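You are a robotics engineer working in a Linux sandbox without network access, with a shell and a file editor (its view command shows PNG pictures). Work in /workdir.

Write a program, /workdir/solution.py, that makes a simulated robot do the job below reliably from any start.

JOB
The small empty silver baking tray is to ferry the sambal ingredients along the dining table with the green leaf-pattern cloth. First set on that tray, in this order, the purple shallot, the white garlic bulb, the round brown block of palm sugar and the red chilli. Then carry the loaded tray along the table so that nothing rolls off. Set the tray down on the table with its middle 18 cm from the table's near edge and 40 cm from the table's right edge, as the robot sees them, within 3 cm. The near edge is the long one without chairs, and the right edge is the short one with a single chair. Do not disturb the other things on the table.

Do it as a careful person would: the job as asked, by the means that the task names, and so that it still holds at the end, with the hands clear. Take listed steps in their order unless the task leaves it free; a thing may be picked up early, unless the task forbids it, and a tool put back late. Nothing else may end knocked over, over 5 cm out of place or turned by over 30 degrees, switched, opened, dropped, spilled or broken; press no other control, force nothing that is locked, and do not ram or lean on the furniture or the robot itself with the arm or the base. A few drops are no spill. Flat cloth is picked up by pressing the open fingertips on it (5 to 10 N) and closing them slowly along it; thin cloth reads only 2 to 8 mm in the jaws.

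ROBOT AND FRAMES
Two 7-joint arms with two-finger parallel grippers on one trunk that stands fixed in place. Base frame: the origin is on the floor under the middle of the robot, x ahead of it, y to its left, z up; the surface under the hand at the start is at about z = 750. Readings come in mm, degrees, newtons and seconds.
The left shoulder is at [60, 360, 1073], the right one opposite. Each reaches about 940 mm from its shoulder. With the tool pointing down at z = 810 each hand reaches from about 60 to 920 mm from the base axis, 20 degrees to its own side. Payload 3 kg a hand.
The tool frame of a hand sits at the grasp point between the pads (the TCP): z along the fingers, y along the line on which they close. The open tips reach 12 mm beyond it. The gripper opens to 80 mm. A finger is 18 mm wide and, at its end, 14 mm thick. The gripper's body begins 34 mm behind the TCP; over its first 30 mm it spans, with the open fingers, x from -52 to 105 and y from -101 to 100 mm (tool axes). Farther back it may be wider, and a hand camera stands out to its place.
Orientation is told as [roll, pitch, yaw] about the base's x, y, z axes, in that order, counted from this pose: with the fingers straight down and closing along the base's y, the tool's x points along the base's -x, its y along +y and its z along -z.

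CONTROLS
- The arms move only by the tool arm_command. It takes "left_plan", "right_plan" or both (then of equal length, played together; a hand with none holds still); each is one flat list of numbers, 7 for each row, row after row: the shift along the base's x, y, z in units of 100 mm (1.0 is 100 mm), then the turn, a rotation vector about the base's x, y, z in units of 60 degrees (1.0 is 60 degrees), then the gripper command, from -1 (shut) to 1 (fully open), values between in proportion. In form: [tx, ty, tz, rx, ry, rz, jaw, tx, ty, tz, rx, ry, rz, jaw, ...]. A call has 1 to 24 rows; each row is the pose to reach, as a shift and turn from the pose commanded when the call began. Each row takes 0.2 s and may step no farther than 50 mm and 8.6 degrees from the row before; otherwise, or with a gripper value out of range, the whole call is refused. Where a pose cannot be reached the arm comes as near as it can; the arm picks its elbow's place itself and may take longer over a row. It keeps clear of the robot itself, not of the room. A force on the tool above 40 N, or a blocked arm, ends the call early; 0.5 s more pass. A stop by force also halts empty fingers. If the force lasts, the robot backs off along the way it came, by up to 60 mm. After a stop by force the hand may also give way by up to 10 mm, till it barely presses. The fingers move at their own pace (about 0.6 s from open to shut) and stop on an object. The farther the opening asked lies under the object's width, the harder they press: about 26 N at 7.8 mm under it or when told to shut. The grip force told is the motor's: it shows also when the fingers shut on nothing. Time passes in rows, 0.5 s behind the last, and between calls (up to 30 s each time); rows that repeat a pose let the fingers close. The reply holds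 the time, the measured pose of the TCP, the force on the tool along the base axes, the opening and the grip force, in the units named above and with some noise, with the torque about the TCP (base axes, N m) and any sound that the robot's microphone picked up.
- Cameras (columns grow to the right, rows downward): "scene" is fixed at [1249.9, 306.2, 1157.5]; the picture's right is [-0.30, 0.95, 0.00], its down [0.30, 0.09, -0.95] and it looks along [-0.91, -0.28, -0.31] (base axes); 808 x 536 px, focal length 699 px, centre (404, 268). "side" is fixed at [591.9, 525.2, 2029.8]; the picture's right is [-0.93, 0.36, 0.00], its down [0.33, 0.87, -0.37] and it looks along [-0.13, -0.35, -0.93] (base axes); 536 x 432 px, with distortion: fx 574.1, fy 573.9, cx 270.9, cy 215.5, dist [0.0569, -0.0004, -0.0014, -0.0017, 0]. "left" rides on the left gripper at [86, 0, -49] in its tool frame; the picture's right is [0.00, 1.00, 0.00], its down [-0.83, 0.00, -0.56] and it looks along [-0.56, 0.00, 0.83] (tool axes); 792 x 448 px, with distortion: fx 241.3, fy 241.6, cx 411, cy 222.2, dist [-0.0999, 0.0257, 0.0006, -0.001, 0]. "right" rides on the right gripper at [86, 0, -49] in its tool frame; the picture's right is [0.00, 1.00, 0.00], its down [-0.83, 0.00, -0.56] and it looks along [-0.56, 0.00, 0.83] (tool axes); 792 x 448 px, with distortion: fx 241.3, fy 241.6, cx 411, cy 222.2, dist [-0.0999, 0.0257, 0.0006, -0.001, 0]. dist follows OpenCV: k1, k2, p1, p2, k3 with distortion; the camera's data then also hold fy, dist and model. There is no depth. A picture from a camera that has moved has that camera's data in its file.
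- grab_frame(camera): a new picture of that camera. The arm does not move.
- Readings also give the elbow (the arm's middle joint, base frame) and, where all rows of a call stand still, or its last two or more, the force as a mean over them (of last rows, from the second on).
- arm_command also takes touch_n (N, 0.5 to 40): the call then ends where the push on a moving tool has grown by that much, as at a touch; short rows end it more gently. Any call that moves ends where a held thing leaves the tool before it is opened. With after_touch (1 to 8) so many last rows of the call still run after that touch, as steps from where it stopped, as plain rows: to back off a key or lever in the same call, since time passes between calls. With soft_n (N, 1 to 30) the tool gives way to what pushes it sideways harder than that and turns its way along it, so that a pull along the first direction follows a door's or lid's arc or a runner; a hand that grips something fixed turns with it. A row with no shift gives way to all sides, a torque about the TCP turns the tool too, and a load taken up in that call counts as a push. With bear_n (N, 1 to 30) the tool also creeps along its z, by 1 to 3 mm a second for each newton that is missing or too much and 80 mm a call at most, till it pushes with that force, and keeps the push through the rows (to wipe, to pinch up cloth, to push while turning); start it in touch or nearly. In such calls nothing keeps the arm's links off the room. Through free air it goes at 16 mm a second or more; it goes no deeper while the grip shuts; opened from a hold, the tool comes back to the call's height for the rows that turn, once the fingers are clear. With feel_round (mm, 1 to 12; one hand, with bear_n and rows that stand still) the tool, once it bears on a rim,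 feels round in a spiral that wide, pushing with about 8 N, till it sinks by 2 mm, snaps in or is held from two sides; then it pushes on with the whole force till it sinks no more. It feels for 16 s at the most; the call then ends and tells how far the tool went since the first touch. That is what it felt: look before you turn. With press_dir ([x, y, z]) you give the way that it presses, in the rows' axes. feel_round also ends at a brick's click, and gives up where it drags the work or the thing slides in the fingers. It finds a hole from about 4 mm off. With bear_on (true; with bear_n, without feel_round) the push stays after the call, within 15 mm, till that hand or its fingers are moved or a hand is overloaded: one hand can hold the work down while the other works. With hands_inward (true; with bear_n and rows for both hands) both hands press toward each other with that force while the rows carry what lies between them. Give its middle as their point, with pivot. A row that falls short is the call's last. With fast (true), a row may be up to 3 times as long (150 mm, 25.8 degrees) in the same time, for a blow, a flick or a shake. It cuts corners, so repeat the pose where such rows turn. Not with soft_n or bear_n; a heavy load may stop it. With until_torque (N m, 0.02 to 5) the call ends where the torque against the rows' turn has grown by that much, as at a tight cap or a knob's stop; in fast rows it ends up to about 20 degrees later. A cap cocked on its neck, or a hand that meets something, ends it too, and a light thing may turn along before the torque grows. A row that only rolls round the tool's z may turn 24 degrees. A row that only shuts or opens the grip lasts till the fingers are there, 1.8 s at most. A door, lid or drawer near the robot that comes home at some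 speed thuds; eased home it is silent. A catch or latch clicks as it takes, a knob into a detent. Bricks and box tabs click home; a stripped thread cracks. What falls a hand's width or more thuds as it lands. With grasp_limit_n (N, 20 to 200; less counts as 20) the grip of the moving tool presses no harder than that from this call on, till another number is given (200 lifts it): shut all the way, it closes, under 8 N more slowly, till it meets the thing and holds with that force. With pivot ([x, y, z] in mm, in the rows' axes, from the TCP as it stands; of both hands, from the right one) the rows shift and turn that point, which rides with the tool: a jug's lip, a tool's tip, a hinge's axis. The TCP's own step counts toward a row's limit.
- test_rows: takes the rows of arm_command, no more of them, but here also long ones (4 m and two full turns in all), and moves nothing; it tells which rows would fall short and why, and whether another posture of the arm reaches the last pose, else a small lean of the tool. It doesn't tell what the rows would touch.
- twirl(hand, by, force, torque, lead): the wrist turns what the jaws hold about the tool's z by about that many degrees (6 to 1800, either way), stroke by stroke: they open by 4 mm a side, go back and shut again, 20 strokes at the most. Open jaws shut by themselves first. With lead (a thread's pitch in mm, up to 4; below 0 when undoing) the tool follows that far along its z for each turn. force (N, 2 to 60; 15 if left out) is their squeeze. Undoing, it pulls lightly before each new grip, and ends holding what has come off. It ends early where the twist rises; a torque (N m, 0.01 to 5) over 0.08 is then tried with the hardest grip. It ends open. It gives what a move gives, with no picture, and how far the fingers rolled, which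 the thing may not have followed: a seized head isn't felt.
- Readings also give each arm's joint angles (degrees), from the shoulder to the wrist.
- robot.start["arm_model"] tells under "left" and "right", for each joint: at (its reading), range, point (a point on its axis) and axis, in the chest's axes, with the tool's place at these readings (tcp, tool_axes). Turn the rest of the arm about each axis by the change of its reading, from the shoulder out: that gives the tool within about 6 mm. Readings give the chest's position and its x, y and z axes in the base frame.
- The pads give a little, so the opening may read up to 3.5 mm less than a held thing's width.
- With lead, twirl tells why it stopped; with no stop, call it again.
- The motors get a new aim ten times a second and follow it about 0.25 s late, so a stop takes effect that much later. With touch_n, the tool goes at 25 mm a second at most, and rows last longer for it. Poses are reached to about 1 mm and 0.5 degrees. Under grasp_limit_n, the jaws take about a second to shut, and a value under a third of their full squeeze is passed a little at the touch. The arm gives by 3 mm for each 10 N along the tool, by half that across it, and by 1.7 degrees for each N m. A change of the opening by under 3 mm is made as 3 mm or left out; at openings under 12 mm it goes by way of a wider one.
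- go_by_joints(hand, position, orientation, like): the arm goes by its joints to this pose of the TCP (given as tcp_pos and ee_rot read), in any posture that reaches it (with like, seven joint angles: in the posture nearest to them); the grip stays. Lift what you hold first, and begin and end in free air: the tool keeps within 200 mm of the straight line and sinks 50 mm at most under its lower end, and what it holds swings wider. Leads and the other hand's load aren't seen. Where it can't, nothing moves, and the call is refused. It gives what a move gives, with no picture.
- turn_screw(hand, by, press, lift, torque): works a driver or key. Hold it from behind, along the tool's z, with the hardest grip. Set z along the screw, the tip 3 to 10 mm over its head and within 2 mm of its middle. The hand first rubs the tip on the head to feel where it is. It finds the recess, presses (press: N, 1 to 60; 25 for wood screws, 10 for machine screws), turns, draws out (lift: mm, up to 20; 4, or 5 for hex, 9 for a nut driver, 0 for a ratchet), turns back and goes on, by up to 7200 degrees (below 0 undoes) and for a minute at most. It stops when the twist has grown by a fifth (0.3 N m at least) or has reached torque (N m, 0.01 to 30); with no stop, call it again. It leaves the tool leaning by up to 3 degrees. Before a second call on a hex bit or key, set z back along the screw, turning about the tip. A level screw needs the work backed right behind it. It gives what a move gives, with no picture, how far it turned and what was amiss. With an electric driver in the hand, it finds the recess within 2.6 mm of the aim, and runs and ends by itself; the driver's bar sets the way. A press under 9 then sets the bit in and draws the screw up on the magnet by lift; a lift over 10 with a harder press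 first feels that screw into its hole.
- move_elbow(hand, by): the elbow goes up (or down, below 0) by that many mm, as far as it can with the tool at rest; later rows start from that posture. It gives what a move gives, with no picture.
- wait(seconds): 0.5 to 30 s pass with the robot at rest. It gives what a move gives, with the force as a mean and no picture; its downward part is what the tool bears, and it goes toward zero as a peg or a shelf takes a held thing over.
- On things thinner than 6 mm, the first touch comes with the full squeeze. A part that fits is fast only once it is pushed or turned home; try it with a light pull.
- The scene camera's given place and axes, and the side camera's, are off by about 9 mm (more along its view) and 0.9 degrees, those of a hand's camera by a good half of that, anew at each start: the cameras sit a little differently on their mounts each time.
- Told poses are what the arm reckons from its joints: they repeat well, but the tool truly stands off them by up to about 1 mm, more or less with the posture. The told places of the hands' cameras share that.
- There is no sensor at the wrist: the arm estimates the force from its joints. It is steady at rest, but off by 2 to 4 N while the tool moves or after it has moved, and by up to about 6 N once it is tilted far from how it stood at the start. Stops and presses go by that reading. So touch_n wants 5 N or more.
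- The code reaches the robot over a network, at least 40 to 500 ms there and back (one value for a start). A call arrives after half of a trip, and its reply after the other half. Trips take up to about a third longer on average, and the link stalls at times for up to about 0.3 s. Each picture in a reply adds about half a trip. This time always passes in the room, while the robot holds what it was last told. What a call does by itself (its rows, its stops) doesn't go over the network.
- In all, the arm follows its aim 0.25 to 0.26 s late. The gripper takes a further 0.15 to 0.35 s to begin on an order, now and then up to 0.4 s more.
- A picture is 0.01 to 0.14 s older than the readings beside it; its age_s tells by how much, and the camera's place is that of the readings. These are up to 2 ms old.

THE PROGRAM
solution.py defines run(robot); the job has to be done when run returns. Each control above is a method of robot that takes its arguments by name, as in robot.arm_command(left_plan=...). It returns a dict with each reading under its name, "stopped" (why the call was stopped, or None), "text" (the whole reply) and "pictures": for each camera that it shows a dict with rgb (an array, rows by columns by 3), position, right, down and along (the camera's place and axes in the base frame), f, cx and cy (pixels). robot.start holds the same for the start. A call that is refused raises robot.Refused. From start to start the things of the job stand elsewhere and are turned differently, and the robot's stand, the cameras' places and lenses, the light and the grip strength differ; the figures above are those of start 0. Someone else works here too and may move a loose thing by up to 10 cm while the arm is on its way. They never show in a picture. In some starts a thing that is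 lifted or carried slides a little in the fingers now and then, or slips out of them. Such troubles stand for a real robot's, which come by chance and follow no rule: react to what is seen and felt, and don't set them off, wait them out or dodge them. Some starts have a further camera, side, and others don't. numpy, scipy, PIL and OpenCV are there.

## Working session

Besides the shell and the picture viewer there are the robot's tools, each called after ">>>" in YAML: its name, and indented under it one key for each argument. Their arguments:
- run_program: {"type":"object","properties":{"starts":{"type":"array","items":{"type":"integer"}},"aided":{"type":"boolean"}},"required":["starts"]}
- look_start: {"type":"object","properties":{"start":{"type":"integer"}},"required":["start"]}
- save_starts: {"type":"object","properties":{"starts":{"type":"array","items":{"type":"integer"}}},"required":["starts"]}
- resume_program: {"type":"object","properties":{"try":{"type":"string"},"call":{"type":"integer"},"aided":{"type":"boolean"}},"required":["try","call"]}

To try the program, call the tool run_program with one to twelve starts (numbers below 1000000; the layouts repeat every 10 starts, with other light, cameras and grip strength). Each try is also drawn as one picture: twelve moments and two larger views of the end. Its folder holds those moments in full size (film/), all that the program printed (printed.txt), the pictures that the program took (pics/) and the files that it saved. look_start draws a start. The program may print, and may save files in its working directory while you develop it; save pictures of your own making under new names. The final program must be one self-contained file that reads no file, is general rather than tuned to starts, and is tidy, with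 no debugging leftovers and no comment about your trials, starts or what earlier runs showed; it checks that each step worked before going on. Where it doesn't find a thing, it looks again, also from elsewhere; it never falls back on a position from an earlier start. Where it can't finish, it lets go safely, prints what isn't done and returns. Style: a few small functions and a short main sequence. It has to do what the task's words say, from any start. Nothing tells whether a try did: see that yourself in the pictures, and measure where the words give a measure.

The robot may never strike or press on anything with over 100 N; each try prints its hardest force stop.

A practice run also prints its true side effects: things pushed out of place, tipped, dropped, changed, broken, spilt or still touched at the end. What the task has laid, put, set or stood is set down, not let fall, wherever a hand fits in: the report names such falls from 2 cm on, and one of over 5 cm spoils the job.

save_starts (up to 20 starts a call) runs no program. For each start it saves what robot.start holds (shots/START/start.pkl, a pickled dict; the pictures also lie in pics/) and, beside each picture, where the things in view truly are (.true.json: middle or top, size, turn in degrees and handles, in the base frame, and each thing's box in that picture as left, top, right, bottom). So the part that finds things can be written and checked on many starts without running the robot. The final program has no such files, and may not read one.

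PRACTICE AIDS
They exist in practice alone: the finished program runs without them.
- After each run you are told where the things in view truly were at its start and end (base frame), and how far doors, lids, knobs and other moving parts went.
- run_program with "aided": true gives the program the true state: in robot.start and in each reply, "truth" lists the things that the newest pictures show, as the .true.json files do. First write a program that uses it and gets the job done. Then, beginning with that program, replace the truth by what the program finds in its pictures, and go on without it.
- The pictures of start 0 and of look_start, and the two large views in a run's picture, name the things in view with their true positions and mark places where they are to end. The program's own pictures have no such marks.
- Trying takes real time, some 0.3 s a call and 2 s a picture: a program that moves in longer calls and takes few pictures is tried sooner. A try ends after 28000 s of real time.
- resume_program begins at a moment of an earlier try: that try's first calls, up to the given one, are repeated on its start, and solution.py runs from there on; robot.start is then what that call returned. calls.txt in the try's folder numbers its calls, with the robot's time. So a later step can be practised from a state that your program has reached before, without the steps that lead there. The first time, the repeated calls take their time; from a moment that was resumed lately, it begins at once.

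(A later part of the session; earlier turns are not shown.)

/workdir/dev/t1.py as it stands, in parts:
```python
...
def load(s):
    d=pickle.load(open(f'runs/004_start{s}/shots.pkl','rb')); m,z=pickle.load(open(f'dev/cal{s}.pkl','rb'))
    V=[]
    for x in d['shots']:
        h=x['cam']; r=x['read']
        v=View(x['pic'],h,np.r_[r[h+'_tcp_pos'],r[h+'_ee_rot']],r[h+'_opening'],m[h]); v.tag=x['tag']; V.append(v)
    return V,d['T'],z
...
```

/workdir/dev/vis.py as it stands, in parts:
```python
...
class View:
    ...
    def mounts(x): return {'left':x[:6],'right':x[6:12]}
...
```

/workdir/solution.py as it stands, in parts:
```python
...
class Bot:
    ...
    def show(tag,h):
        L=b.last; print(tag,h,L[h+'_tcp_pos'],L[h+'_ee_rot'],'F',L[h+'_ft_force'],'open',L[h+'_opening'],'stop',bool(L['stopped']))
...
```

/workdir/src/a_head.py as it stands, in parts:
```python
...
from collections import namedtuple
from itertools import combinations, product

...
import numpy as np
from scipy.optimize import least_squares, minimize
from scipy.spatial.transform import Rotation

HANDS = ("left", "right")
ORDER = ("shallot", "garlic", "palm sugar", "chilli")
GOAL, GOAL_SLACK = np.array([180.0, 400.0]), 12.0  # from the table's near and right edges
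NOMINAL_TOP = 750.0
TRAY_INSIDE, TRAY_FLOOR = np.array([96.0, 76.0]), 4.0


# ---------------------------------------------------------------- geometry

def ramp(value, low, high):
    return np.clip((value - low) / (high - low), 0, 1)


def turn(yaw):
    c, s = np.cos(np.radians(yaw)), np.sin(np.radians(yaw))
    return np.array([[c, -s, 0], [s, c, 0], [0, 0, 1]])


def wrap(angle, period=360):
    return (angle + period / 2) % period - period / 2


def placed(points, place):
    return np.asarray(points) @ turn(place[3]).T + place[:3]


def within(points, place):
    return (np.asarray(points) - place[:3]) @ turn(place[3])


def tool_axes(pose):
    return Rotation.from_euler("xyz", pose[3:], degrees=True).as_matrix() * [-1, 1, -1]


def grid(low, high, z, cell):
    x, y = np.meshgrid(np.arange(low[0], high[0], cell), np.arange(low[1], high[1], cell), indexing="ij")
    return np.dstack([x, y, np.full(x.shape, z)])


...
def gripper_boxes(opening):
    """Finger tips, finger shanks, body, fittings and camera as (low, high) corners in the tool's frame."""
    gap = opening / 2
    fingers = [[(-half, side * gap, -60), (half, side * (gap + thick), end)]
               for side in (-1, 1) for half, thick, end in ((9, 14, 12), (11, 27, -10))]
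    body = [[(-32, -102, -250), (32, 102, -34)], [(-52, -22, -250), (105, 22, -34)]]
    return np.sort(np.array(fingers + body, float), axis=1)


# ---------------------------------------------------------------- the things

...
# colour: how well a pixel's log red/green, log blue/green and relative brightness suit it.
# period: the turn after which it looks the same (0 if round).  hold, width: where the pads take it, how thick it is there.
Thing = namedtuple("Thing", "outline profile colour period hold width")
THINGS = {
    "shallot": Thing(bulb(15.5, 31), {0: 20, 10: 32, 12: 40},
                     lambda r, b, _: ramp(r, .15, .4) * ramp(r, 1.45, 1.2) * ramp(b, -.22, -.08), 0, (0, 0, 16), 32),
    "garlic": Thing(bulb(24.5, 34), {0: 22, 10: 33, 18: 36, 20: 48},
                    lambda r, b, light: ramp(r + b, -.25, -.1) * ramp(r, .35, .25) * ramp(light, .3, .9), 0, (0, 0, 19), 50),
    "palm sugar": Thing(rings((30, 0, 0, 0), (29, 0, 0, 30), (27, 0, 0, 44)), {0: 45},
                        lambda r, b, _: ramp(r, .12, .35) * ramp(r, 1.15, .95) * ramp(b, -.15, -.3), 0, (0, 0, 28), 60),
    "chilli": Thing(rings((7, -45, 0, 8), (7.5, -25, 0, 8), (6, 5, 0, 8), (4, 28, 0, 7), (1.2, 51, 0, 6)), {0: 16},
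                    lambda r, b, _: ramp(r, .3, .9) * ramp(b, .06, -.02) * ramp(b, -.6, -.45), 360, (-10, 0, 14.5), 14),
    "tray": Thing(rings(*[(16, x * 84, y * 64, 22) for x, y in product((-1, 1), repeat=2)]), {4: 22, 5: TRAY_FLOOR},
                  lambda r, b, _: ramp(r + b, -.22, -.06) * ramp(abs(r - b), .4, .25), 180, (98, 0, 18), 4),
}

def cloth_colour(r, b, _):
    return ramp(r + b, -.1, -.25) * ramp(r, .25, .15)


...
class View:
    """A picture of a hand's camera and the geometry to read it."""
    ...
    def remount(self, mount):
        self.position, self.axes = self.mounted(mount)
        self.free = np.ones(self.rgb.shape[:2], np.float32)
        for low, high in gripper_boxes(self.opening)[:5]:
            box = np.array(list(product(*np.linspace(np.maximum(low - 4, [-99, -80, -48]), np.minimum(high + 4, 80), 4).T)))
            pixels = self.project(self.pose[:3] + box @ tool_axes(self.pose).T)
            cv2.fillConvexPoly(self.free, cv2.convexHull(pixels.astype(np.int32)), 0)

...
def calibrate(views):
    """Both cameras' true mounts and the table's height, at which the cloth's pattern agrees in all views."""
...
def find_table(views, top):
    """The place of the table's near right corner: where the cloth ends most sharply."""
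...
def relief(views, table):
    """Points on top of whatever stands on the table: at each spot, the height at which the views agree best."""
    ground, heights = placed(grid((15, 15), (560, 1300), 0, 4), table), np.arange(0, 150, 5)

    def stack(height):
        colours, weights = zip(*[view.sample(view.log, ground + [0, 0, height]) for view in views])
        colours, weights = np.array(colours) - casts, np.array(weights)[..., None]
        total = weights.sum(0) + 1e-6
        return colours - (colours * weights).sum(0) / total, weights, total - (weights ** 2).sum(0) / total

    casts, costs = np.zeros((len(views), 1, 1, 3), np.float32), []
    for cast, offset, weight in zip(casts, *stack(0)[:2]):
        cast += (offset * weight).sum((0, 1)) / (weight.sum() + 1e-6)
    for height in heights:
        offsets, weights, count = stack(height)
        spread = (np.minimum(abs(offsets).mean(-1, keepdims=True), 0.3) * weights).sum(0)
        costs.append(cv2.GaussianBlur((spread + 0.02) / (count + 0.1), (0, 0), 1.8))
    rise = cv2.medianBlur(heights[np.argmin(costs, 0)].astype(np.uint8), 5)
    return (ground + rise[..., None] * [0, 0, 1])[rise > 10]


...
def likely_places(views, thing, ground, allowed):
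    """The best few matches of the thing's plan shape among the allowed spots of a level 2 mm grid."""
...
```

```bash
cd /workdir && python3 - <<'EOF'
s=open('src/a_head.py').read()
a=s.index('HANDS = ('); b=s.index('# ---------------------------------------------------------------- geometry')
s=s[:a]+'''HANDS = ("left", "right")
SHOULDERS = {"left": np.array([60, 360, 1073]), "right": np.array([60, -360, 1073])}
YAW_RANGES = {"left": (-135, 60), "right": (-60, 135)}
PARKED = {"left": np.array([290, 520, 1050, 0, 0, 0]), "right": np.array([290, -520, 1050, 0, 0, 0])}
# The poses of the left and right hand from which the cameras look the table over.
OUTLOOKS = np.array([[[560, 240, 1030, 0, 25, 0], [560, -240, 1030, 0, 25, 0]],
                     [[600, 440, 1030, 0, 15, -40], [600, -20, 1030, 0, 15, -40]],
                     [[770, 400, 1030, 0, 10, 0], [720, -70, 1030, 0, 10, 20]],
                     [[770, 230, 1030, 0, 10, 0], [770, -250, 1030, 0, 10, 0]],
                     [[720, 40, 1030, 0, 10, -20], [770, -440, 1030, 0, 10, 0]],
                     [[600, 20, 1030, 0, 15, 40], [600, -460, 1030, 0, 15, 40]]], float)
NOMINAL_TOP, HOVER = 750.0, 140.0

ORDER = ("shallot", "garlic", "palm sugar", "chilli")
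GOAL, GOAL_SLACK = (180, 400), 12  # from the table's near and right edges
TRAY_INSIDE, TRAY_FLOOR = np.array([96, 76]), 4
# Spots on the tray, toward its right end and its far side, that leave room for the fingers.
SPOTS = {"shallot": (-15, -48), "garlic": (-20, 44), "palm sugar": (26, -3), "chilli": (-64, 0)}
ATTEMPTS = 30


class Unfinished(Exception):
    """The job can't go on."""


'''+s[b:]
s=s.replace('''# period: the turn after which it looks the same (0 if round).  hold, width: where the pads take it, how thick it is there.
Thing = namedtuple("Thing", "outline profile colour period hold width")''','''# period: the turn after which it looks the same (0 if round).  hold, width: where the pads take it, how thick it is there.
# sure: the quality from which a fit is believed.
Thing = namedtuple("Thing", "outline profile colour period hold width sure")''')
s=s.replace('(0, 0, 16), 32)','(0, 0, 16), 32, .42)').replace('(0, 0, 19), 50)','(0, 0, 19), 50, .29)').replace('(0, 0, 28), 60)','(0, 0, 28), 60, .35)').replace('(-10, 0, 14.5), 14)','(-10, 0, 14.5), 14, .32)').replace('(98, 0, 18), 4)','(98, 0, 18), 4, .43)')
s=s.replace('from itertools import combinations, product','from functools import lru_cache\nfrom itertools import combinations, product')
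s=s.replace('from scipy.optimize','from scipy.ndimage import maximum_filter1d\nfrom scipy.optimize')
s=s.replace('def tool_axes(pose):','''def raised(pose, by):
    return pose + by * np.eye(len(pose))[2]


def tool_axes(pose):''')
s=s.replace('''def cloth_colour(''','''@lru_cache(None)
def solid(name):
    """Points on a thing's upper side, in its own frame."""
    thing, points = THINGS[name], grid((-100, -100), (101, 101), 0.0, 2).reshape(-1, 3)
    hull = cv2.convexHull(thing.outline[:, :2].astype(np.float32))
    depth = np.array([cv2.pointPolygonTest(hull, (x, y), True) for x, y, _ in points])
    points[:, 2] = np.interp(depth, list(thing.profile), list(thing.profile.values()))
    return points[depth > -0.5]


def cloth_colour(''')
s=s.replace('''# ---------------------------------------------------------------- the things''','''@lru_cache(None)
def underside(opening):
    """Points on the gripper's lower faces, in the tool's frame."""
    return np.array([(x, y, high[2]) for low, high in gripper_boxes(opening)
                     for x, y in product(*[np.linspace(low[i], high[i], int((high - low)[i] / 6) + 2) for i in (0, 1)])])


# ---------------------------------------------------------------- the things''')
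open('src/a_head.py','w').write(s)
EOF
cat > src/b_act.py <<'EOF'


# ---------------------------------------------------------------- moving

def steps(start, end, step):
    """How many rows it takes from one pose to another."""
    return int(np.ceil(max(np.linalg.norm((end - start)[:3]) / step, np.linalg.norm((end - start)[3:]) / 7.3, 1)))


def line(start, end, count):
    return list(np.linspace(start, end, count + 1)[1:])


class Arms:
    """The robot's two hands, with their newest readings."""

    def __init__(self, robot):
        self.robot, self.reading = robot, robot.start
        self.jaws = dict.fromkeys(HANDS, 80)
        self.mounts = dict.fromkeys(HANDS, np.zeros(6))

    def pose(self, hand):
        return np.r_[self.reading[hand + "_tcp_pos"], self.reading[hand + "_ee_rot"]]

    def opening(self, hand):
        return self.reading[hand + "_opening"]

    def holding(self, hand):
        return self.jaws[hand] == 0 and self.opening(hand) > 2

    def rows(self, hand, poses):
        start = self.pose(hand)
        turns = Rotation.from_matrix([tool_axes(pose) @ tool_axes(start).T for pose in poses]).as_rotvec(degrees=True)
        rows = np.c_[(poses - start)[:, :3] / 100, turns / 60, np.full(len(poses), self.jaws[hand] / 40 - 1)]
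        return {hand + "_plan": rows.ravel().tolist()}

    def reaches(self, hand, poses):
        return f"{hand} hand would fall short" not in self.robot.test_rows(**self.rows(hand, poses))

    def follow(self, paths, **options):
        """Play each hand's poses as rows. False if the move was stopped."""
        for first in range(0, max(map(len, paths.values())), 24):
            plans = {}
            for hand, poses in paths.items():
                plans.update(self.rows(hand, poses[first:first + 24]))
            self.reading = self.robot.arm_command(**plans, **options)
            if self.reading["stopped"]:
                return False
        return True

    def move(self, targets, step=44, **options):
        count = max(steps(self.pose(hand), pose, step) for hand, pose in targets.items())
        return self.follow({hand: line(self.pose(hand), pose, count) for hand, pose in targets.items()}, **options)

    def grip(self, hand, opening, **options):
        self.jaws[hand] = min(opening, 80)
        self.reading = self.robot.arm_command(**{hand + "_plan": [0, 0, 0, 0, 0, 0, self.jaws[hand] / 40 - 1] * 2}, **options)

    def rise(self, hand, level):
        pose = self.pose(hand)
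        if pose[2] < level - 2:
            self.move({hand: raised(pose, level - pose[2])}, step=25)

    def lower(self, hand, pose, step):
        """Go down to the pose or to a touch that shows twice. Gives the height left."""
        for force in (5, 8):
            self.move({hand: pose}, step, touch_n=force)
            if self.pose(hand)[2] - pose[2] < 2 * step + 2:
                break
        return self.pose(hand)[2] - pose[2]

    def look(self, hand):
        picture = self.robot.grab_frame(camera=hand)["pictures"][hand]
        return View(picture, hand, self.pose(hand), self.opening(hand), self.mounts[hand])


# ---------------------------------------------------------------- the scene

class Heights:
    """How high things stand, on a 2 mm grid. The heights fall off around them, so that nearness counts too."""

    def __init__(self, top, points):
        self.map = np.full((500, 1000), top, np.float32)
        np.maximum.at(self.map, self.cells(points), points[:, 2])
        for i, fall in enumerate([0] + 16 * [7]):
            near = cv2.getStructuringElement(cv2.MORPH_CROSS if i % 2 else cv2.MORPH_RECT, (3, 3))
            self.map = np.maximum(self.map, cv2.dilate(self.map, near) - fall)

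    def cells(self, points):
        return tuple(np.clip(np.round((points[:, :2] - (200, -1000)) / 2).astype(int), 0, np.array(self.map.shape) - 1).T)

    def overlap(self, pose, shape):
        """How far a tool of this shape would have to rise from the pose to be clear."""
        points = pose[:3] + shape @ tool_axes(pose).T
        return (self.map[self.cells(points)] - points[:, 2]).max()


class Scene:
    """What is known of the table and the things on it."""

    def __init__(self, arms):
        self.arms, self.table, self.clutter = arms, None, None
        self.places, self.loaded, self.held = {}, [], None

    def survey(self, shift):
        """Look the whole table over with both cameras, from outlooks shifted by so much."""
        arms, views = self.arms, []
        for hand in HANDS:
            arms.rise(hand, 960)
        for poses in OUTLOOKS + np.r_[shift, 0, 0, 0]:
            if not arms.move(dict(zip(HANDS, poses))):
                raise Unfinished("something is in the arms' way")
            views += [arms.look(hand) for hand in HANDS]
        if self.table is None:
            arms.mounts, top = calibrate(views)
            for view in views:
                view.remount(arms.mounts[view.hand])
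            self.table = find_table(views, top)
        ground = placed(grid((-20, 0), (560, 1400), 0, 2), self.table)
        found = [self.locate(name, views, ground) for name in ("tray", *ORDER) if name != self.held]
        self.clutter = relief(views, self.table)
        for name, place in self.places.items():
            hull = cv2.convexHull(placed(THINGS[name].outline, place)[:, :2].astype(np.float32))
            self.clutter = self.clutter[[cv2.pointPolygonTest(hull, (x, y), True) < -25 for x, y, _ in self.clutter]]
        return all(found)

    def search(self):
        """Survey the table, again from elsewhere until everything is found."""
        if not any(self.survey(shift) for shift in ((0, 0, 0), (-50, 30, 50), (0, -30, -40))):
            raise Unfinished("a thing can't be found")

    def in_tray(self, place):
        return "tray" in self.places and (abs(within(place[:3], self.places["tray"])[:2]) < TRAY_INSIDE).all()

    def locate(self, name, views, ground):
        """Fit a thing where it was last, or else anywhere on the ground. False if it doesn't show."""
        thing = THINGS[name]

        def fit(place):
            foot = self.table[2] + TRAY_FLOOR * (name != "tray" and self.in_tray(place))
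            return refine(views, thing, np.r_[place[:2], foot, place[3]])

        fits = [fit(self.places[name])] if name in self.places else []
        if not fits or fits[0][1] < thing.sure + 0.15:
            fits += [fit(place) for place in likely_places(views, thing, ground, 1)]
        place, quality = max(fits, key=lambda found: found[1], default=(None, 0))
        if quality >= thing.sure:
            self.places[name] = place
        return quality >= thing.sure

    def spot(self, hand, name):
        """Look for a thing around its last place. False if it doesn't show."""
        middle, reach = self.places[name][:2], 260 if name == "tray" else 180
        return self.locate(name, [self.arms.look(hand)], grid(middle - reach, middle + reach, self.table[2], 2))

    def confirm(self, hand, name):
        """Whether a thing still stands where it was. If not, it is found anew."""
        before = self.places[name]
        if self.spot(hand, name):
            return np.linalg.norm((self.places[name] - before)[:2]) < 10
        self.arms.rise(hand, max(self.arms.pose(hand)[2] + 80, before[2] + HOVER))
        if not self.spot(hand, name):
            self.search()
        return False

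    def heights(self, *without):
        things = [placed(solid(name), place) for name, place in self.places.items() if name not in without]
        return Heights(self.table[2], np.vstack([self.clutter, *things]))

    def riding(self, name):
        """The things that move when this one is carried."""
        return [name] + [other for other in ORDER if name == "tray" and self.in_tray(self.places[other])]

    def goal(self):
        return placed((*GOAL, 0), self.table)

    def at_goal(self):
        return np.linalg.norm((self.places["tray"][:3] - self.goal())[:2]) < GOAL_SLACK


# ---------------------------------------------------------------- planning

# A way to hold a thing: the hand, the grasp point in the thing's frame and the tool's attitude counted from it.
Grip = namedtuple("Grip", "hand point roll pitch yaw")


def grips(name):
    x, _, z = THINGS[name].hold
    for hand, pitch in product(HANDS, (0, -8, -16, -24, 12)):
        height = z + 0.1 * abs(pitch)
        if name == "tray":  # by an end wall, rolled a little against the sag
            yield from (Grip(hand, (x * end, 0, height), 3 * end * way, pitch, 90 * way) for end, way in product((-1, 1), repeat=2))
        else:
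            yield from (Grip(hand, (x, 0, height), 0, pitch, yaw) for yaw in ((0, 180) if THINGS[name].period else (0,)))


def tool_pose(grip, place):
    return np.r_[placed(grip.point, place), grip.roll, grip.pitch, wrap(place[3] + grip.yaw)]


def laden(name, grip):
    """The underside of the gripper together with that of the thing in it."""
    pose = tool_pose(grip, np.zeros(4))
    return np.vstack([underside(THINGS[name].width + 12), (solid(name)[::3] * [1, 1, 0] - pose[:3]) @ tool_axes(pose)])


def strain(hand, pose, now):
    """The cost of a pose: an outstretched arm, a lean and a long way there. Infinite out of reach."""
    along = tool_axes(pose)[:, 2]
    arm = SHOULDERS[hand] - pose[:3] + 209 * along
    stretch = np.hypot(arm @ along, np.linalg.norm(np.cross(arm, along)) - 88)
    if stretch > 712 or not YAW_RANGES[hand][0] <= pose[5] <= YAW_RANGES[hand][1]:
        return np.inf
    way = 0.004 * np.linalg.norm((pose - now)[:2]) + 0.02 * np.linalg.norm((pose - now)[3:])
    return 0.3 * max(stretch - 690, 0) + 0.3 * abs(pose[4]) + 0.01 * abs(pose[5]) + way


def cheapest(arms, grip, choices, shape, heights):
    """The cost and place of the best of the choices, which come as (extra cost, place), the cheap ones first."""
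    best, now = (np.inf, None), arms.pose(grip.hand)
    for extra, place in choices:
        if extra >= best[0]:
            break
        pose = tool_pose(grip, place)
        cost = extra + strain(grip.hand, pose, now)
        if cost < best[0]:
            best = min(best, (cost + max(heights.overlap(pose, shape), 0), place), key=lambda choice: choice[0])
    return best


def turned(name, place):
    """A round thing's place under every yaw, another's as it is."""
    return [place] if THINGS[name].period else [np.r_[place[:3], yaw] for yaw in range(-135, 136, 15)]


def destinations(scene, name):
    """The tray goes to the goal as it is turned; the others go to their spots on it, or as near to them as they can."""
    tray = scene.places["tray"]
    if name == "tray":
        return [(0, np.r_[scene.goal(), tray[3]])]
    tray = np.r_[tray[:3], wrap(tray[3] + 90, 180) - 90]
    spots = np.mgrid[-130:131:10, -130:131:10].reshape(2, -1).T + SPOTS[name]
    choices = [(0.4 * np.linalg.norm(spot - SPOTS[name]) + 0.1 * abs(wrap(yaw - 90, 180)) * bool(THINGS[name].period),
                np.r_[placed((*spot, TRAY_FLOOR), tray), tray[3] + yaw])
               for spot in spots if (abs(spot) < TRAY_INSIDE - 12).all() for yaw in range(0, 360, 15)]
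    return sorted(choices, key=lambda choice: choice[0])


def halfway(scene, name):
    """Places on the table that both hands reach, to hand a thing over."""
    near = scene.table[0]
    return [(0, place) for x, y in product((100, 140, 180), range(-150, 151, 50))
            for place in turned(name, np.r_[near + x, y, scene.places[name][2:]] * [1, 1, 0, 1] + [0, 0, scene.table[2], 0])]


def plan(scene, name):
    """The best grip for a thing, its place as turned for that grip, and the rule for where to set it down."""
    arms, starts = scene.arms, [(0, place) for place in turned(name, scene.places[name])]
    here, there = scene.heights(name), scene.heights(*scene.riding(name))
    for targets in (destinations, halfway):
        choices, options = targets(scene, name), []
        for grip in grips(name):
            cost, start = cheapest(arms, grip, starts, underside(min(THINGS[name].width + 20, 80)), here)
            if cost < np.inf:
                more, end = cheapest(arms, grip, choices, laden(name, grip), there)
                options.append((cost + more + 3 * (name == "tray" and placed(grip.point, start)[1] > start[1]), grip, start, end))
        for cost, grip, start, end in sorted(options, key=lambda option: option[0]):
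            if cost < np.inf and arms.reaches(grip.hand, [tool_pose(grip, raised(place, height)) for place in (start, end)
                                                          for height in (HOVER, 0, 60)]):
                return grip, start, targets
    raise Unfinished(f"the {name} is out of reach")


# ---------------------------------------------------------------- handling

def travel(arms, hand, target, heights, shape, clearance, step=40):
    """Go to the target, or as far over it as the clearance asks, rising over what stands in the way."""
    start = arms.pose(hand)
    poses = np.linspace(start, target, steps(start, target, step / 2) + 1)
    poses[:, 2] += maximum_filter1d([max(heights.overlap(pose, shape) + clearance, 0) for pose in poses], 3)
    corners = [start, *poses[:-1:2], poses[-1]]
    return arms.follow({hand: [pose for a, b in zip(corners, corners[1:]) for pose in line(a, b, steps(a, b, step + 4))]})


def park(scene, *hands):
    arms = scene.arms
    for hand in hands:
        if np.linalg.norm((arms.pose(hand) - PARKED[hand])[:3]) > 20:
            arms.rise(hand, 960)
            arms.move({hand: PARKED[hand]})


def take(scene, name):
    """Pick a thing up. Gives its grip and the rule for where it goes, or None if it has to be tried again."""
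    arms, thing = scene.arms, THINGS[name]
    grip, place, targets = plan(scene, name)
    hand = grip.hand
    park(scene, *set(HANDS) - {hand})
    arms.jaws[hand] = min(thing.width + 20, 80)
    for height in (HOVER, max(thing.profile.values()) + 32):
        travel(arms, hand, raised(tool_pose(grip, place), height - grip.point[2]), scene.heights(), underside(arms.jaws[hand]), 15)
        if not scene.confirm(hand, name):
            return None
        place = np.r_[scene.places[name][:3], place[3] + wrap(scene.places[name][3] - place[3], 180) * bool(thing.period)]
    pose = tool_pose(grip, place)
    arms.move({hand: raised(pose, arms.pose(hand)[2] - pose[2])})
    if abs(arms.lower(hand, pose, 4)) < 5:
        arms.grip(hand, 0, grasp_limit_n=200 if name == "tray" else 20)
        if 0.5 * thing.width < arms.opening(hand) < thing.width + 8:
            return grip, targets
    let_go(scene, hand)
    return None


def let_go(scene, hand):
    """Open the fingers just enough and draw the hand up."""
    arms = scene.arms
    if arms.jaws[hand] == 0:
        arms.grip(hand, arms.opening(hand) + 14)
    arms.rise(hand, scene.table[2] + HOVER + 10)
    scene.held = None


def bring(scene, name, grip, targets):
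    """Carry the held thing low to its destination and set it down there. False if it slipped out on the way."""
    arms, hand, shape, riding = scene.arms, grip.hand, laden(name, grip), scene.riding(name)
    for _ in range(5):
        heights = scene.heights(*riding)
        cost, place = cheapest(arms, grip, targets(scene, name), shape, heights)
        if place is None:
            targets = halfway
            continue
        pose = tool_pose(grip, place)
        travel(arms, hand, pose, heights, shape, *((30, 16) if name == "tray" else (18, 30)))
        if not arms.holding(hand):
            return False
        if np.linalg.norm((arms.pose(hand) - pose)[:2]) < 5 and (name == "tray" or scene.confirm(hand, "tray")):
            if arms.lower(hand, raised(pose, -4), 2) < 20 or not arms.holding(hand):
                return arms.holding(hand)
    raise Unfinished(f"the {name} can't be set down")


def follow_hand(scene, name, grip):
    """Note that a thing, with what rides on it, has come along to where the hand is."""
    pose, before = scene.arms.pose(grip.hand), scene.places[name]
    after = np.r_[pose[:2], before[2], pose[5] - grip.yaw]
    after[:2] -= (turn(after[3]) @ grip.point)[:2]
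    for other in scene.riding(name):
        place = scene.places[other]
        scene.places[other] = np.r_[placed(within(place[:3], before), after), place[3] + after[3] - before[3]]


def transfer(scene, name):
    """One attempt to move a thing to where it belongs. True if it was set down and is seen to stand there."""
    taken = take(scene, name)
    if not taken:
        return False
    scene.held, (grip, targets) = name, taken
    set_down = bring(scene, name, grip, targets)
    follow_hand(scene, name, grip)
    let_go(scene, grip.hand)
    scene.confirm(grip.hand, name)
    return set_down


def load_tray(scene):
    for name in ORDER:
        for _ in range(ATTEMPTS):
            if name in scene.loaded and scene.in_tray(scene.places[name]):
                break
            if transfer(scene, name) and scene.in_tray(scene.places[name]):
                scene.loaded.append(name)
        else:
            raise Unfinished(f"the {name} doesn't stay on the tray")


def carry_tray(scene):
    for _ in range(ATTEMPTS):
        if scene.at_goal():
            return
        transfer(scene, "tray")


def run(robot):
    scene = Scene(Arms(robot))
    try:
        scene.search()
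        load_tray(scene)
        carry_tray(scene)
        scene.search()
    except (Unfinished, robot.Refused) as trouble:
        print("Not done:", trouble)
    park(scene, *HANDS)
EOF
cat > src/z_debug.py <<'EOF'


# ---- debugging
import pickle, time as _time
np.set_printoptions(suppress=True, linewidth=200, precision=1)
_NM = {'shallot': 'shallot', 'garlic': 'garlic bulb', 'palm sugar': 'palm sugar block', 'chilli': 'chilli', 'tray': 'cake tin'}
_LOG, _TRUTH, _SHOTS, _S = [], {}, [], {}
def _say(*a):
    _LOG.append(f"[{_S['arms'].reading['time_s']:.0f}] " + ' '.join(str(x) for x in a))
class _Proxy:
    def __init__(s, r): s.r = r; s.start = r.start; s.Refused = r.Refused
    def __getattr__(s, k):
        f = getattr(s.r, k)
        def g(**kw):
            out = f(**kw)
            for t in out.get('truth') or []:
                if 'centre' in t and t['name'] in _NM.values():
                    old = _TRUTH.get(t['name'])
                    if old and np.linalg.norm(np.subtract(old['centre'], t['centre'])) > 4: _say('   TRUTH', t['name'], old['centre'], '->', t['centre'], 'tilt', t.get('tilt'))
                    _TRUTH[t['name']] = t
            if k == 'arm_command':
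                h = [x for x in HANDS if x + '_plan' in kw]
                if out['stopped'] and 'as much as was asked' not in out['stopped']: _say('STOP', out['stopped'], out['text'][:900])
                elif 'sound' in out['text'].lower() or 'thud' in out['text']: _say('SOUND', [l for l in out['text'].split('\n') if 'sound' in l.lower() or 'thud' in l])
                if len(h) == 1 and _S['arms'].jaws[h[0]] == 0: _say('     .', h[0], out[h[0] + '_tcp_pos'], out[h[0] + '_ee_rot'], 'open', out[h[0] + '_opening'], 'F', out[h[0] + '_ft_force'], 'grip', out[h[0] + '_finger_force'], 'touch' if out['stopped'] else '')
            if k == 'test_rows' and 'every row' not in out['text']: _say('TEST', out['text'][:300])
            return out
        return g
_look = Arms.look
def _look2(self, hand):
    v = _look(self, hand); sc = _S['scene']
    _SHOTS.append(dict(jpg=cv2.imencode('.png', v.rgb)[1], pic=dict(position=v.told[0], right=v.told[1][:, 0], down=v.told[1][:, 1], along=v.told[1][:, 2], f=v.focal[0], fy=v.focal[1], cx=v.centre[0], cy=v.centre[1], dist=v.dist), hand=hand, pose=v.pose, opening=v.opening, truth=dict(_TRUTH), places=dict(sc.places), held=sc.held, time=self.reading['time_s']))
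    v.n = len(_SHOTS) - 1
    return v
Arms.look = _look2
_refine, _Q = refine, []
def refine(views, thing, place):
    r = _refine(views, thing, place); _Q.append(round(r[1], 2)); return r
_locate = Scene.locate
def _locate2(self, name, views, ground):
    _Q.clear(); before = self.places.get(name); ok = _locate(self, name, views, ground); t = _TRUTH.get(_NM[name]); p = self.places.get(name)
    _say('  locate', name, f'#{views[0].n}+{len(views)}', ok, p, 'q', [float(q) for q in _Q], 'err', (p[:2] - t['centre'][:2]) if t and ok else '', 'MOVED' if ok and before is not None and np.linalg.norm((p - before)[:2]) > 10 else '')
    return ok
Scene.locate = _locate2
_plan = plan
def plan(scene, name):
    t = _time.process_time(); r = _plan(scene, name); _say('PLAN', name, r[0], r[1], r[2].__name__, f'{_time.process_time() - t:.1f}s'); return r
_init = Scene.__init__
def _init2(self, arms): _init(self, arms); _S.update(scene=self, arms=arms)
Scene.__init__ = _init2
_run = run
def run(robot):
    try:
        _run(_Proxy(robot))
    finally:
        sc = _S['scene']; _say('END table', sc.table, 'goal', sc.goal() if sc.table is not None else None)
        open('log.txt', 'w').write('\n'.join(_LOG) + '\n')
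        pickle.dump(dict(shots=_SHOTS, mounts=sc.arms.mounts, table=sc.table, clutter=sc.clutter), open('shots.pkl', 'wb'))
EOF
cat > build.sh <<'EOF'
#!/bin/sh
cd /workdir
if [ "$1" = debug ]; then cat src/a_head.py src/b_act.py src/z_debug.py > solution.py; else cat src/a_head.py src/b_act.py > solution.py; fi
python3 -m py_compile solution.py && wc -l solution.py; rm -rf __pycache__
EOF
chmod +x build.sh; ./build.sh debug; python3 -c "import scipy,cv2,numpy,sys;print(scipy.__version__,cv2.__version__,numpy.__version__,sys.version)"
```

```text
763 solution.py
1.16.1 4.12.0 2.3.5 3.13.15 (main, Aug  5 2026, 12:25:43) [GCC 15.3.0]
```

```bash
cd /workdir && cat src/a_head.py src/b_act.py > dev/sol.py && cat > dev/t3.py <<'EOF'
import sys,pickle,time; sys.path.insert(0,'dev')
from sol import *
import sol
np.set_printoptions(suppress=True,linewidth=200,precision=1)
class FakeArms(Arms):
    def __init__(s,V): s.V=iter(V); s.mounts=dict.fromkeys(HANDS,np.zeros(6)); s.p=dict(PARKED); s.jaws=dict.fromkeys(HANDS,80)
    def pose(s,h): return np.array(s.p[h],float)
    def rise(s,*a): pass
    def move(s,*a,**k): return True
    def reaches(s,*a): return True
    def look(s,h): return next(s.V)
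ims=[]
for s in map(int,sys.argv[1:]):
    d=pickle.load(open(f'runs/004_start{s}/shots.pkl','rb'))
    V=[View(x['pic'],x['cam'],np.r_[x['read'][x['cam']+'_tcp_pos'],x['read'][x['cam']+'_ee_rot']],80,np.zeros(6)) for x in d['shots'] if x['tag']=='survey']
    sc=Scene(FakeArms(V)); t=time.time(); ok=sc.survey((0,0,0)); print(s,ok,sc.table,f'{time.time()-t:.1f}s',len(sc.clutter))
    H=sc.heights(); ims.append(cv2.applyColorMap(np.clip((H.map-sc.table[2])*2,0,255).astype(np.uint8)[50:420,150:900][::-1,::-1],cv2.COLORMAP_TURBO))
    for n in (*ORDER,'tray'):
        t=time.time(); g,st,tg=plan(sc,n); t=time.time()-t
        c0,_=cheapest(sc.arms,g,[(0,st)],underside(min(THINGS[n].width+20,80)),sc.heights(n))
        c,e=cheapest(sc.arms,g,tg(sc,n),laden(n,g),sc.heights(*sc.riding(n)))
        print(f'  {n:10s}',g.hand,tool_pose(g,st),f'{c0:.1f} ->',tool_pose(g,e),f'{c:.1f}',within(e[:3],np.r_[sc.places['tray'][:3],wrap(sc.places['tray'][3]+90,180)-90])[:2],tg.__name__,f'{t:.1f}s')
        if n!='tray': sc.places[n]=e
cv2.imwrite('dev/m1.png',np.vstack([np.hstack(ims[i:i+2]) for i in range(0,len(ims)//2*2,2)]))
EOF
python3 dev/t3.py 0 1 2 4 5 7
```

```text
0 True [ 427.8 -624.8  748.8    0. ] 10.2s 13367
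  shallot    left [540.3 -30.5 764.8   0.    0.    0. ] 2.4 -> [446.8 374.7 768.8   0.    0.   -0. ] 0.9 [-15. -48.] destinations 0.5s
  garlic     left [654.5 -42.1 767.8   0.    0.    0. ] 2.7 -> [538.8 379.7 771.8   0.    0.   -0. ] 1.1 [-20.  44.] destinations 1.1s
  palm sugar left [573.5 112.2 776.8   0.    0.    0. ] 2.0 -> [491.8 333.7 780.8   0.    0.   -0. ] 2.1 [26. -3.] destinations 0.5s
  chilli     left [ 466.2 -249.1  763.3    0.     0.     2.9] 3.2 -> [484.8 423.7 767.3   0.    0.   -0. ] 2.4 [-64.  -0.] destinations 1.4s
  tray       right [494.8 261.7 766.8   3.    0.   -0. ] 15.3 -> [ 607.7 -322.7  766.8    3.     0.    -0. ] 1.6 [584.4 113.3] destinations 0.0s
1 True [ 378.2 -627.8  749.5    0. ] 9.0s 13770
  shallot    left [602.  105.7 765.5   0.    0.    0. ] 2.1 -> [425.5 156.2 769.5   0.    0.    0.2] 1.6 [-15. -48.] destinations 0.2s
  garlic     right [ 501.8 -170.3  768.5    0.     0.    15. ] 2.1 -> [517.4 161.5 772.5   0.    0.    0.2] 2.9 [-20.  44.] destinations 0.3s
  palm sugar left [604.8 -18.1 777.5   0.    0.    0. ] 2.5 -> [470.6 115.4 781.5   0.    0.    0.2] 1.8 [26. -3.] destinations 0.2s
  chilli     left [426.  -88.8 765.2   0.   12.    9. ] 68.7 -> [463.3 205.3 769.2   0.   12.    0.2] 8.0 [-64.  -0.] destinations 0.2s
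  tray       right [473.8  43.4 767.5   3.    0.    0.2] 14.4 -> [ 558.6 -325.7  767.5    3.     0.     0.2] 1.4 [369.4  83.5] destinations 0.0s
2 True [ 478.8 -627.8  749.9    0. ] 8.9s 13661
  shallot    left [526.7   4.2 765.9   0.    0.  -60. ] 4.1 -> [532.3 157.6 769.9   0.    0.    0.1] 1.7 [-15. -48.] destinations 0.2s
  garlic     left [590.6  -7.1 768.9   0.    0.  -45. ] 3.8 -> [624.3 162.7 772.9   0.    0.    0.1] 2.0 [-20.  44.] destinations 0.3s
  palm sugar right [ 831.4 -132.3  779.5    0.   -16.     0. ] 49.3 -> [577.3 116.7 783.5   0.  -16.    0.1] 8.9 [26. -3.] destinations 0.2s
  chilli     right [ 663.6 -229.4  765.2    0.    -8.    62.8] 58.6 -> [570.6 204.1 769.2   0.   -8.   15.1] 8.0 [-64.  -0.] destinations 0.2s
  tray       left [580.2 240.7 767.9  -3.    0.    0.1] 14.5 -> [ 658.6 -129.8  767.9   -3.     0.     0.1] 3.0 [370.5  78.1] destinations 0.0s
4 True [ 426.2 -677.2  750.3    0. ] 9.3s 15411
  shallot    left [520.8 -77.  766.3   0.    0.    0. ] 2.6 -> [456.9 308.7 770.3   0.    0.   -0. ] 1.1 [-15. -48.] destinations 0.2s
  garlic     right [ 598.6 -311.7  770.9    0.   -16.     0. ] 6.6 -> [538.9 303.7 774.9   0.  -16.   30. ] 15.3 [-10.  34.] destinations 0.5s
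  palm sugar left [ 519.1 -178.2  778.3    0.     0.     0. ] 2.9 -> [491.9 257.7 782.3   0.    0.   -0. ] 8.1 [ 36. -13.] destinations 0.6s
  chilli     left [628.1 -97.1 764.8   0.    0.   43.1] 4.1 -> [494.9 357.7 768.8   0.    0.   -0. ] 2.5 [-64.   0.] destinations 1.0s
  tray       left [505.  391.7 768.3  -3.    0.   -0. ] 13.7 -> [ 606.3 -179.3  768.3   -3.     0.    -0. ] 3.1 [570.9 101.8] destinations 0.0s
5 True [ 432.2 -678.   748.8    0.5] 9.6s 13551
  shallot    left [570.9  30.6 764.8   0.    0.    0. ] 2.3 -> [442.8 338.9 768.8   0.    0.   -0.3] 1.0 [-15. -48.] destinations 0.3s
  garlic     left [ 512.5 -337.3  769.4    0.   -16.   -45. ] 13.3 -> [534.8 343.4 773.4   0.  -16.  -15.3] 8.3 [-20.  44.] destinations 0.7s
  palm sugar left [599.7 153.4 776.8   0.    0.   15. ] 2.4 -> [487.5 297.7 780.8   0.    0.   -0.3] 2.5 [26. -3.] destinations 0.3s
  chilli     left [651.3 -12.8 763.3   0.    0.  -91.4] 5.3 -> [481.1 387.7 767.3   0.    0.   -0.3] 2.4 [-64.  -0.] destinations 1.4s
  tray       right [490.1 225.6 766.8   3.    0.   -0.3] 15.1 -> [ 608.1 -374.4  766.8    3.     0.    -0.3] 1.5 [599.4 121.4] destinations 0.0s
7 True [ 378.2 -626.2  749.6    0. ] 9.8s 13390
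  shallot    left [485.8 204.6 766.8   0.   12.  -60. ] 6.9 -> [476.  377.9 770.8   0.   12.   -0. ] 13.9 [-35. -38.] destinations 1.6s
  garlic     left [ 574.3 -201.5  768.6    0.     0.     0. ] 3.1 -> [558.  362.9 772.6   0.    0.   -0. ] 1.2 [-20.  44.] destinations 1.0s
  palm sugar left [476.8  31.8 777.6   0.    0.   15. ] 6.5 -> [510.9 316.9 781.6   0.    0.   45. ] 3.8 [26. -3.] destinations 0.5s
  chilli     right [737.6 -98.8 765.7   0.  -16.   37.9] 11.8 -> [573.6 279.5 769.7   0.  -16.   15. ] 86.7 [66. 50.] destinations 1.4s
  tray       right [513.9 244.9 767.6   3.    0.   -0. ] 16.4 -> [ 558.2 -324.2  767.6    3.     0.    -0. ] 1.4 [569.2  44.5] destinations 0.0s
```

View /workdir/dev/m1.png

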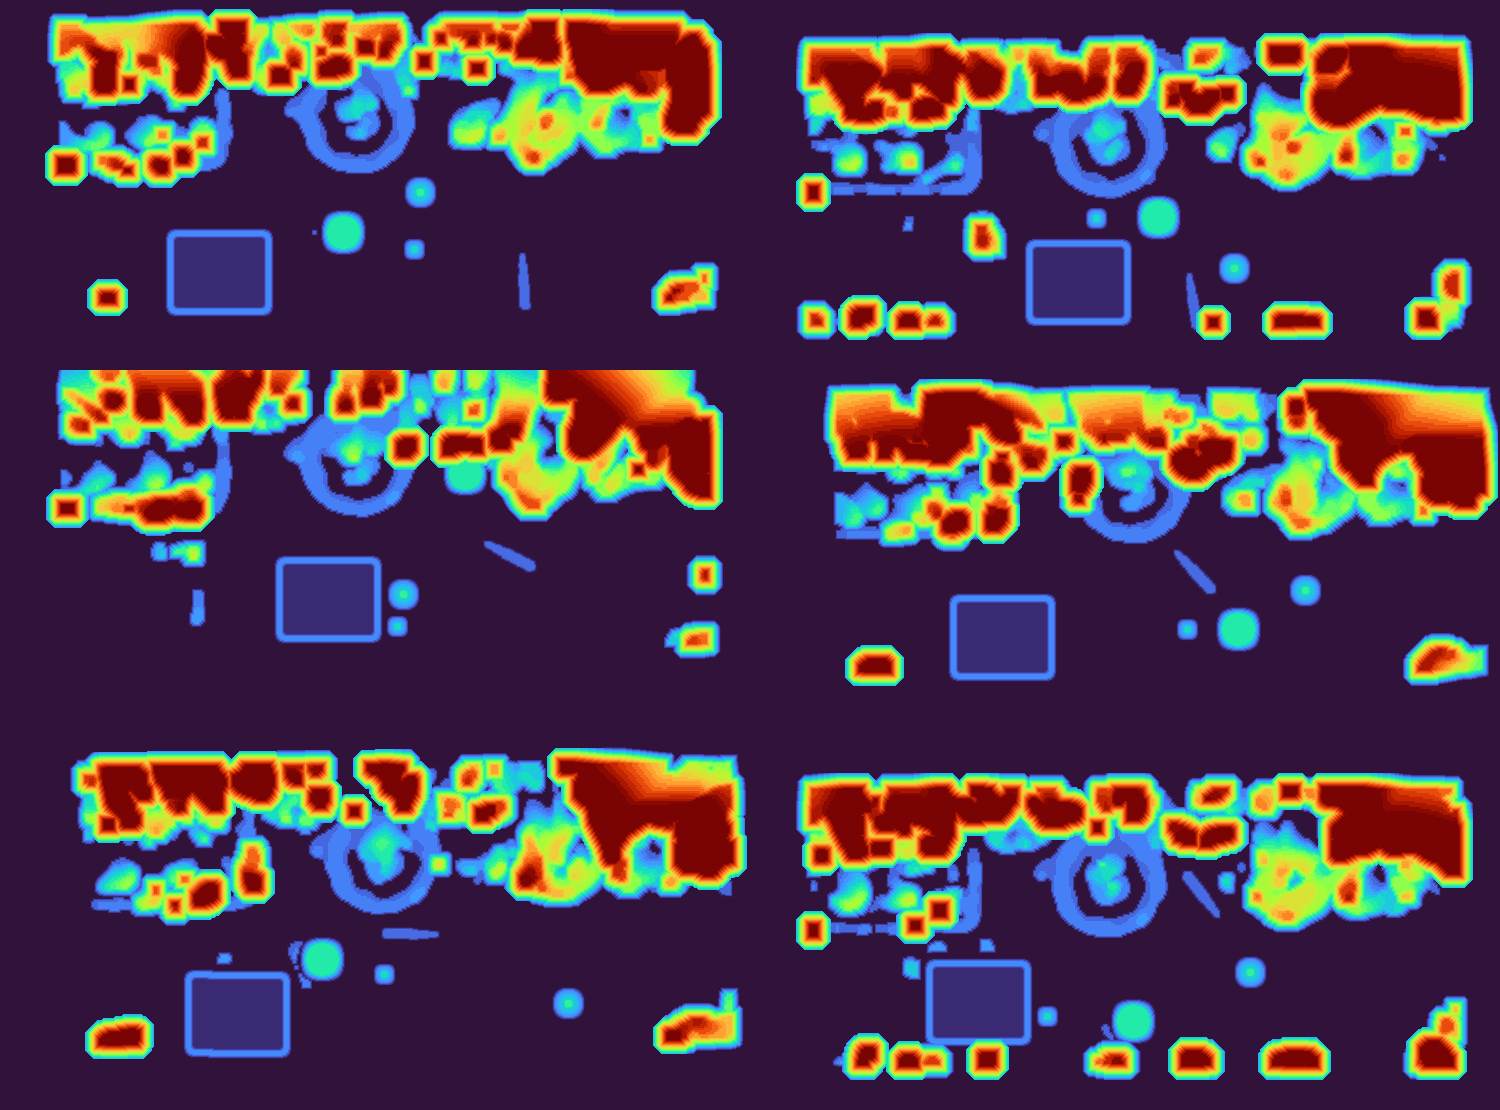

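```bash
cd /workdir && python3 - <<'EOF'
s=open('src/a_head.py').read()
s=s.replace('''costs.append(cv2.GaussianBlur((spread + 0.02) / (count + 0.1), (0, 0), 1.8))''','''costs.append(cv2.GaussianBlur((spread + 0.03 * (height > 0)) / (count + 0.1), (0, 0), 1.8) + 0.02 * (height > 0) + 0.0002 * height)''')
s=s.replace('((9, 14, 12), (11, 27, -10))','((9, 14, 12), (10, 20, -8), (11, 27, -17))').replace('gripper_boxes(self.opening)[:5]','gripper_boxes(self.opening)[:-1]')
s=s.replace('"garlic": (-20, 44), "palm sugar": (26, -3)','"garlic": (-22, 44), "palm sugar": (22, -3)')
open('src/a_head.py','w').write(s)
EOF
cat src/a_head.py src/b_act.py > dev/sol.py; python3 dev/t3.py 0 1 2 4 5 7 | cut -c1-190; ./build.sh debug
```

```text
0 True [ 427.8 -624.8  748.8    0. ] 10.2s 6910
  shallot    left [540.3 -30.5 764.8   0.    0.    0. ] 2.4 -> [446.8 374.3 768.8   0.    0.    0.1] 0.9 [-15. -48.] destinations 0.5s
  garlic     left [654.6 -42.1 767.8   0.    0.    0. ] 2.7 -> [538.8 381.5 771.8   0.    0.    0.1] 1.1 [-22.  44.] destinations 1.0s
  palm sugar left [573.4 112.2 776.8   0.    0.    0. ] 2.0 -> [491.8 337.4 780.8   0.    0.    0.1] 3.7 [22. -3.] destinations 0.5s
  chilli     left [ 466.2 -249.1  763.3    0.     0.     2.9] 3.2 -> [484.7 423.4 767.3   0.    0.    0.1] 2.4 [-64.   0.] destinations 1.4s
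  tray       right [494.9 261.4 766.8   3.    0.    0.1] 3.3 -> [ 607.9 -322.7  766.8    3.     0.     0.1] 1.6 [584.3 112.2] destinations 0.0s
1 True [ 378.2 -627.8  749.5    0. ] 8.3s 8271
  shallot    left [602.  105.7 765.5   0.    0.    0. ] 2.1 -> [425.5 156.2 769.5   0.    0.    0.2] 1.6 [-15. -48.] destinations 0.2s
  garlic     right [ 501.8 -170.3  768.5    0.     0.     0. ] 1.6 -> [517.4 163.5 772.5   0.    0.    0.2] 2.9 [-22.  44.] destinations 0.2s
  palm sugar left [604.8 -18.1 777.5   0.    0.    0. ] 2.5 -> [470.6 119.4 781.5   0.    0.    0.2] 3.1 [22. -3.] destinations 0.2s
  chilli     left [425.5 -88.9 764.    0.    0.    9.1] 2.8 -> [463.3 205.3 768.    0.    0.    0.2] 2.9 [-64.  -0.] destinations 0.1s
  tray       right [473.8  43.4 767.5   3.    0.    0.2] 2.4 -> [ 558.6 -325.7  767.5    3.     0.     0.2] 1.4 [369.4  83.5] destinations 0.0s
2 True [ 478.8 -627.8  749.9    0. ] 8.5s 7102
  shallot    left [526.7   4.2 765.9   0.    0.  -60. ] 4.1 -> [532.3 157.6 769.9   0.    0.    0.1] 1.7 [-15. -48.] destinations 0.2s
  garlic     left [590.6  -7.1 768.9   0.    0.  -45. ] 3.8 -> [624.3 164.7 772.9   0.    0.    0.1] 2.0 [-22.  44.] destinations 0.3s
  palm sugar right [ 831.5 -132.4  778.7    0.    -8.   -45. ] 12.2 -> [577.3 120.7 782.7   0.   -8.   15.1] 7.9 [22. -3.] destinations 0.2s
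  chilli     right [ 663.5 -229.4  765.2    0.    -8.    62.8] 15.6 -> [570.6 204.1 769.2   0.   -8.   15.1] 8.0 [-64.  -0.] destinations 0.2s
  tray       right [580.4  44.7 767.9   3.    0.    0.1] 2.6 -> [ 658.9 -325.7  767.9    3.     0.     0.1] 1.7 [370.5  78.1] destinations 0.0s
4 True [ 426.2 -677.2  750.3    0. ] 8.9s 6576
  shallot    left [520.8 -77.  766.3   0.    0.    0. ] 2.6 -> [456.9 308.7 770.3   0.    0.   -0. ] 1.1 [-15. -48.] destinations 0.2s
  garlic     right [ 598.6 -311.7  770.9    0.   -16.     0. ] 6.6 -> [538.9 305.7 774.9   0.  -16.   30. ] 15.8 [-12.  34.] destinations 0.5s
  palm sugar left [ 519.1 -178.2  778.3    0.     0.     0. ] 2.9 -> [491.9 261.7 782.3   0.    0.   -0. ] 9.0 [ 32. -13.] destinations 0.6s
  chilli     left [628.2 -96.9 764.8   0.    0.   43. ] 4.1 -> [494.9 357.7 768.8   0.    0.   -0. ] 2.5 [-64.   0.] destinations 1.0s
  tray       right [504.8 195.7 768.3   3.    0.   -0. ] 17.4 -> [ 606.2 -375.2  768.3    3.     0.    -0. ] 1.5 [570.9 101.8] destinations 0.0s
5 True [ 432.2 -678.   748.8    0.5] 9.0s 7427
  shallot    left [570.9  30.6 764.8   0.    0.    0. ] 2.3 -> [442.8 338.9 768.8   0.    0.   -0.3] 1.0 [-15. -48.] destinations 0.3s
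  garlic     left [ 512.5 -337.3  769.4    0.   -16.   -45. ] 13.3 -> [534.8 345.4 773.4   0.  -16.  -15.3] 6.6 [-22.  44.] destinations 0.7s
  palm sugar left [599.8 153.5 776.8   0.    0.   15. ] 2.4 -> [487.6 301.7 780.8   0.    0.   14.7] 3.8 [22. -3.] destinations 0.3s
  chilli     left [651.3 -12.8 763.3   0.    0.  -91.4] 5.3 -> [481.1 387.7 767.3   0.    0.   -0.3] 2.4 [-64.  -0.] destinations 1.4s
  tray       right [490.1 225.6 766.8   3.    0.   -0.3] 3.2 -> [ 608.1 -374.4  766.8    3.     0.    -0.3] 1.5 [599.4 121.4] destinations 0.0s
7 True [ 378.2 -626.2  749.6    0. ] 9.2s 7764
  shallot    left [485.8 204.6 765.6   0.    0.  -60. ] 3.3 -> [466.  357.9 769.6   0.    0.   -0. ] 1.0 [-15. -48.] destinations 0.6s
  garlic     left [ 574.3 -201.5  768.6    0.     0.     0. ] 3.1 -> [558.  364.9 772.6   0.    0.   -0. ] 1.2 [-22.  44.] destinations 1.0s
  palm sugar left [476.8  31.8 777.6   0.    0.   15. ] 2.5 -> [510.9 320.9 781.6   0.    0.   -0. ] 2.5 [22. -3.] destinations 0.5s
  chilli     right [737.6 -98.8 764.1   0.    0.   37.9] 3.6 -> [446.9 314.  768.1   0.    0.  135. ] 81.8 [ 36. -60.] destinations 1.4s
  tray       right [513.9 244.9 767.6   3.    0.   -0. ] 3.2 -> [ 558.2 -324.2  767.6    3.     0.    -0. ] 1.4 [569.2  44.5] destinations 0.0s
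763 solution.py
```

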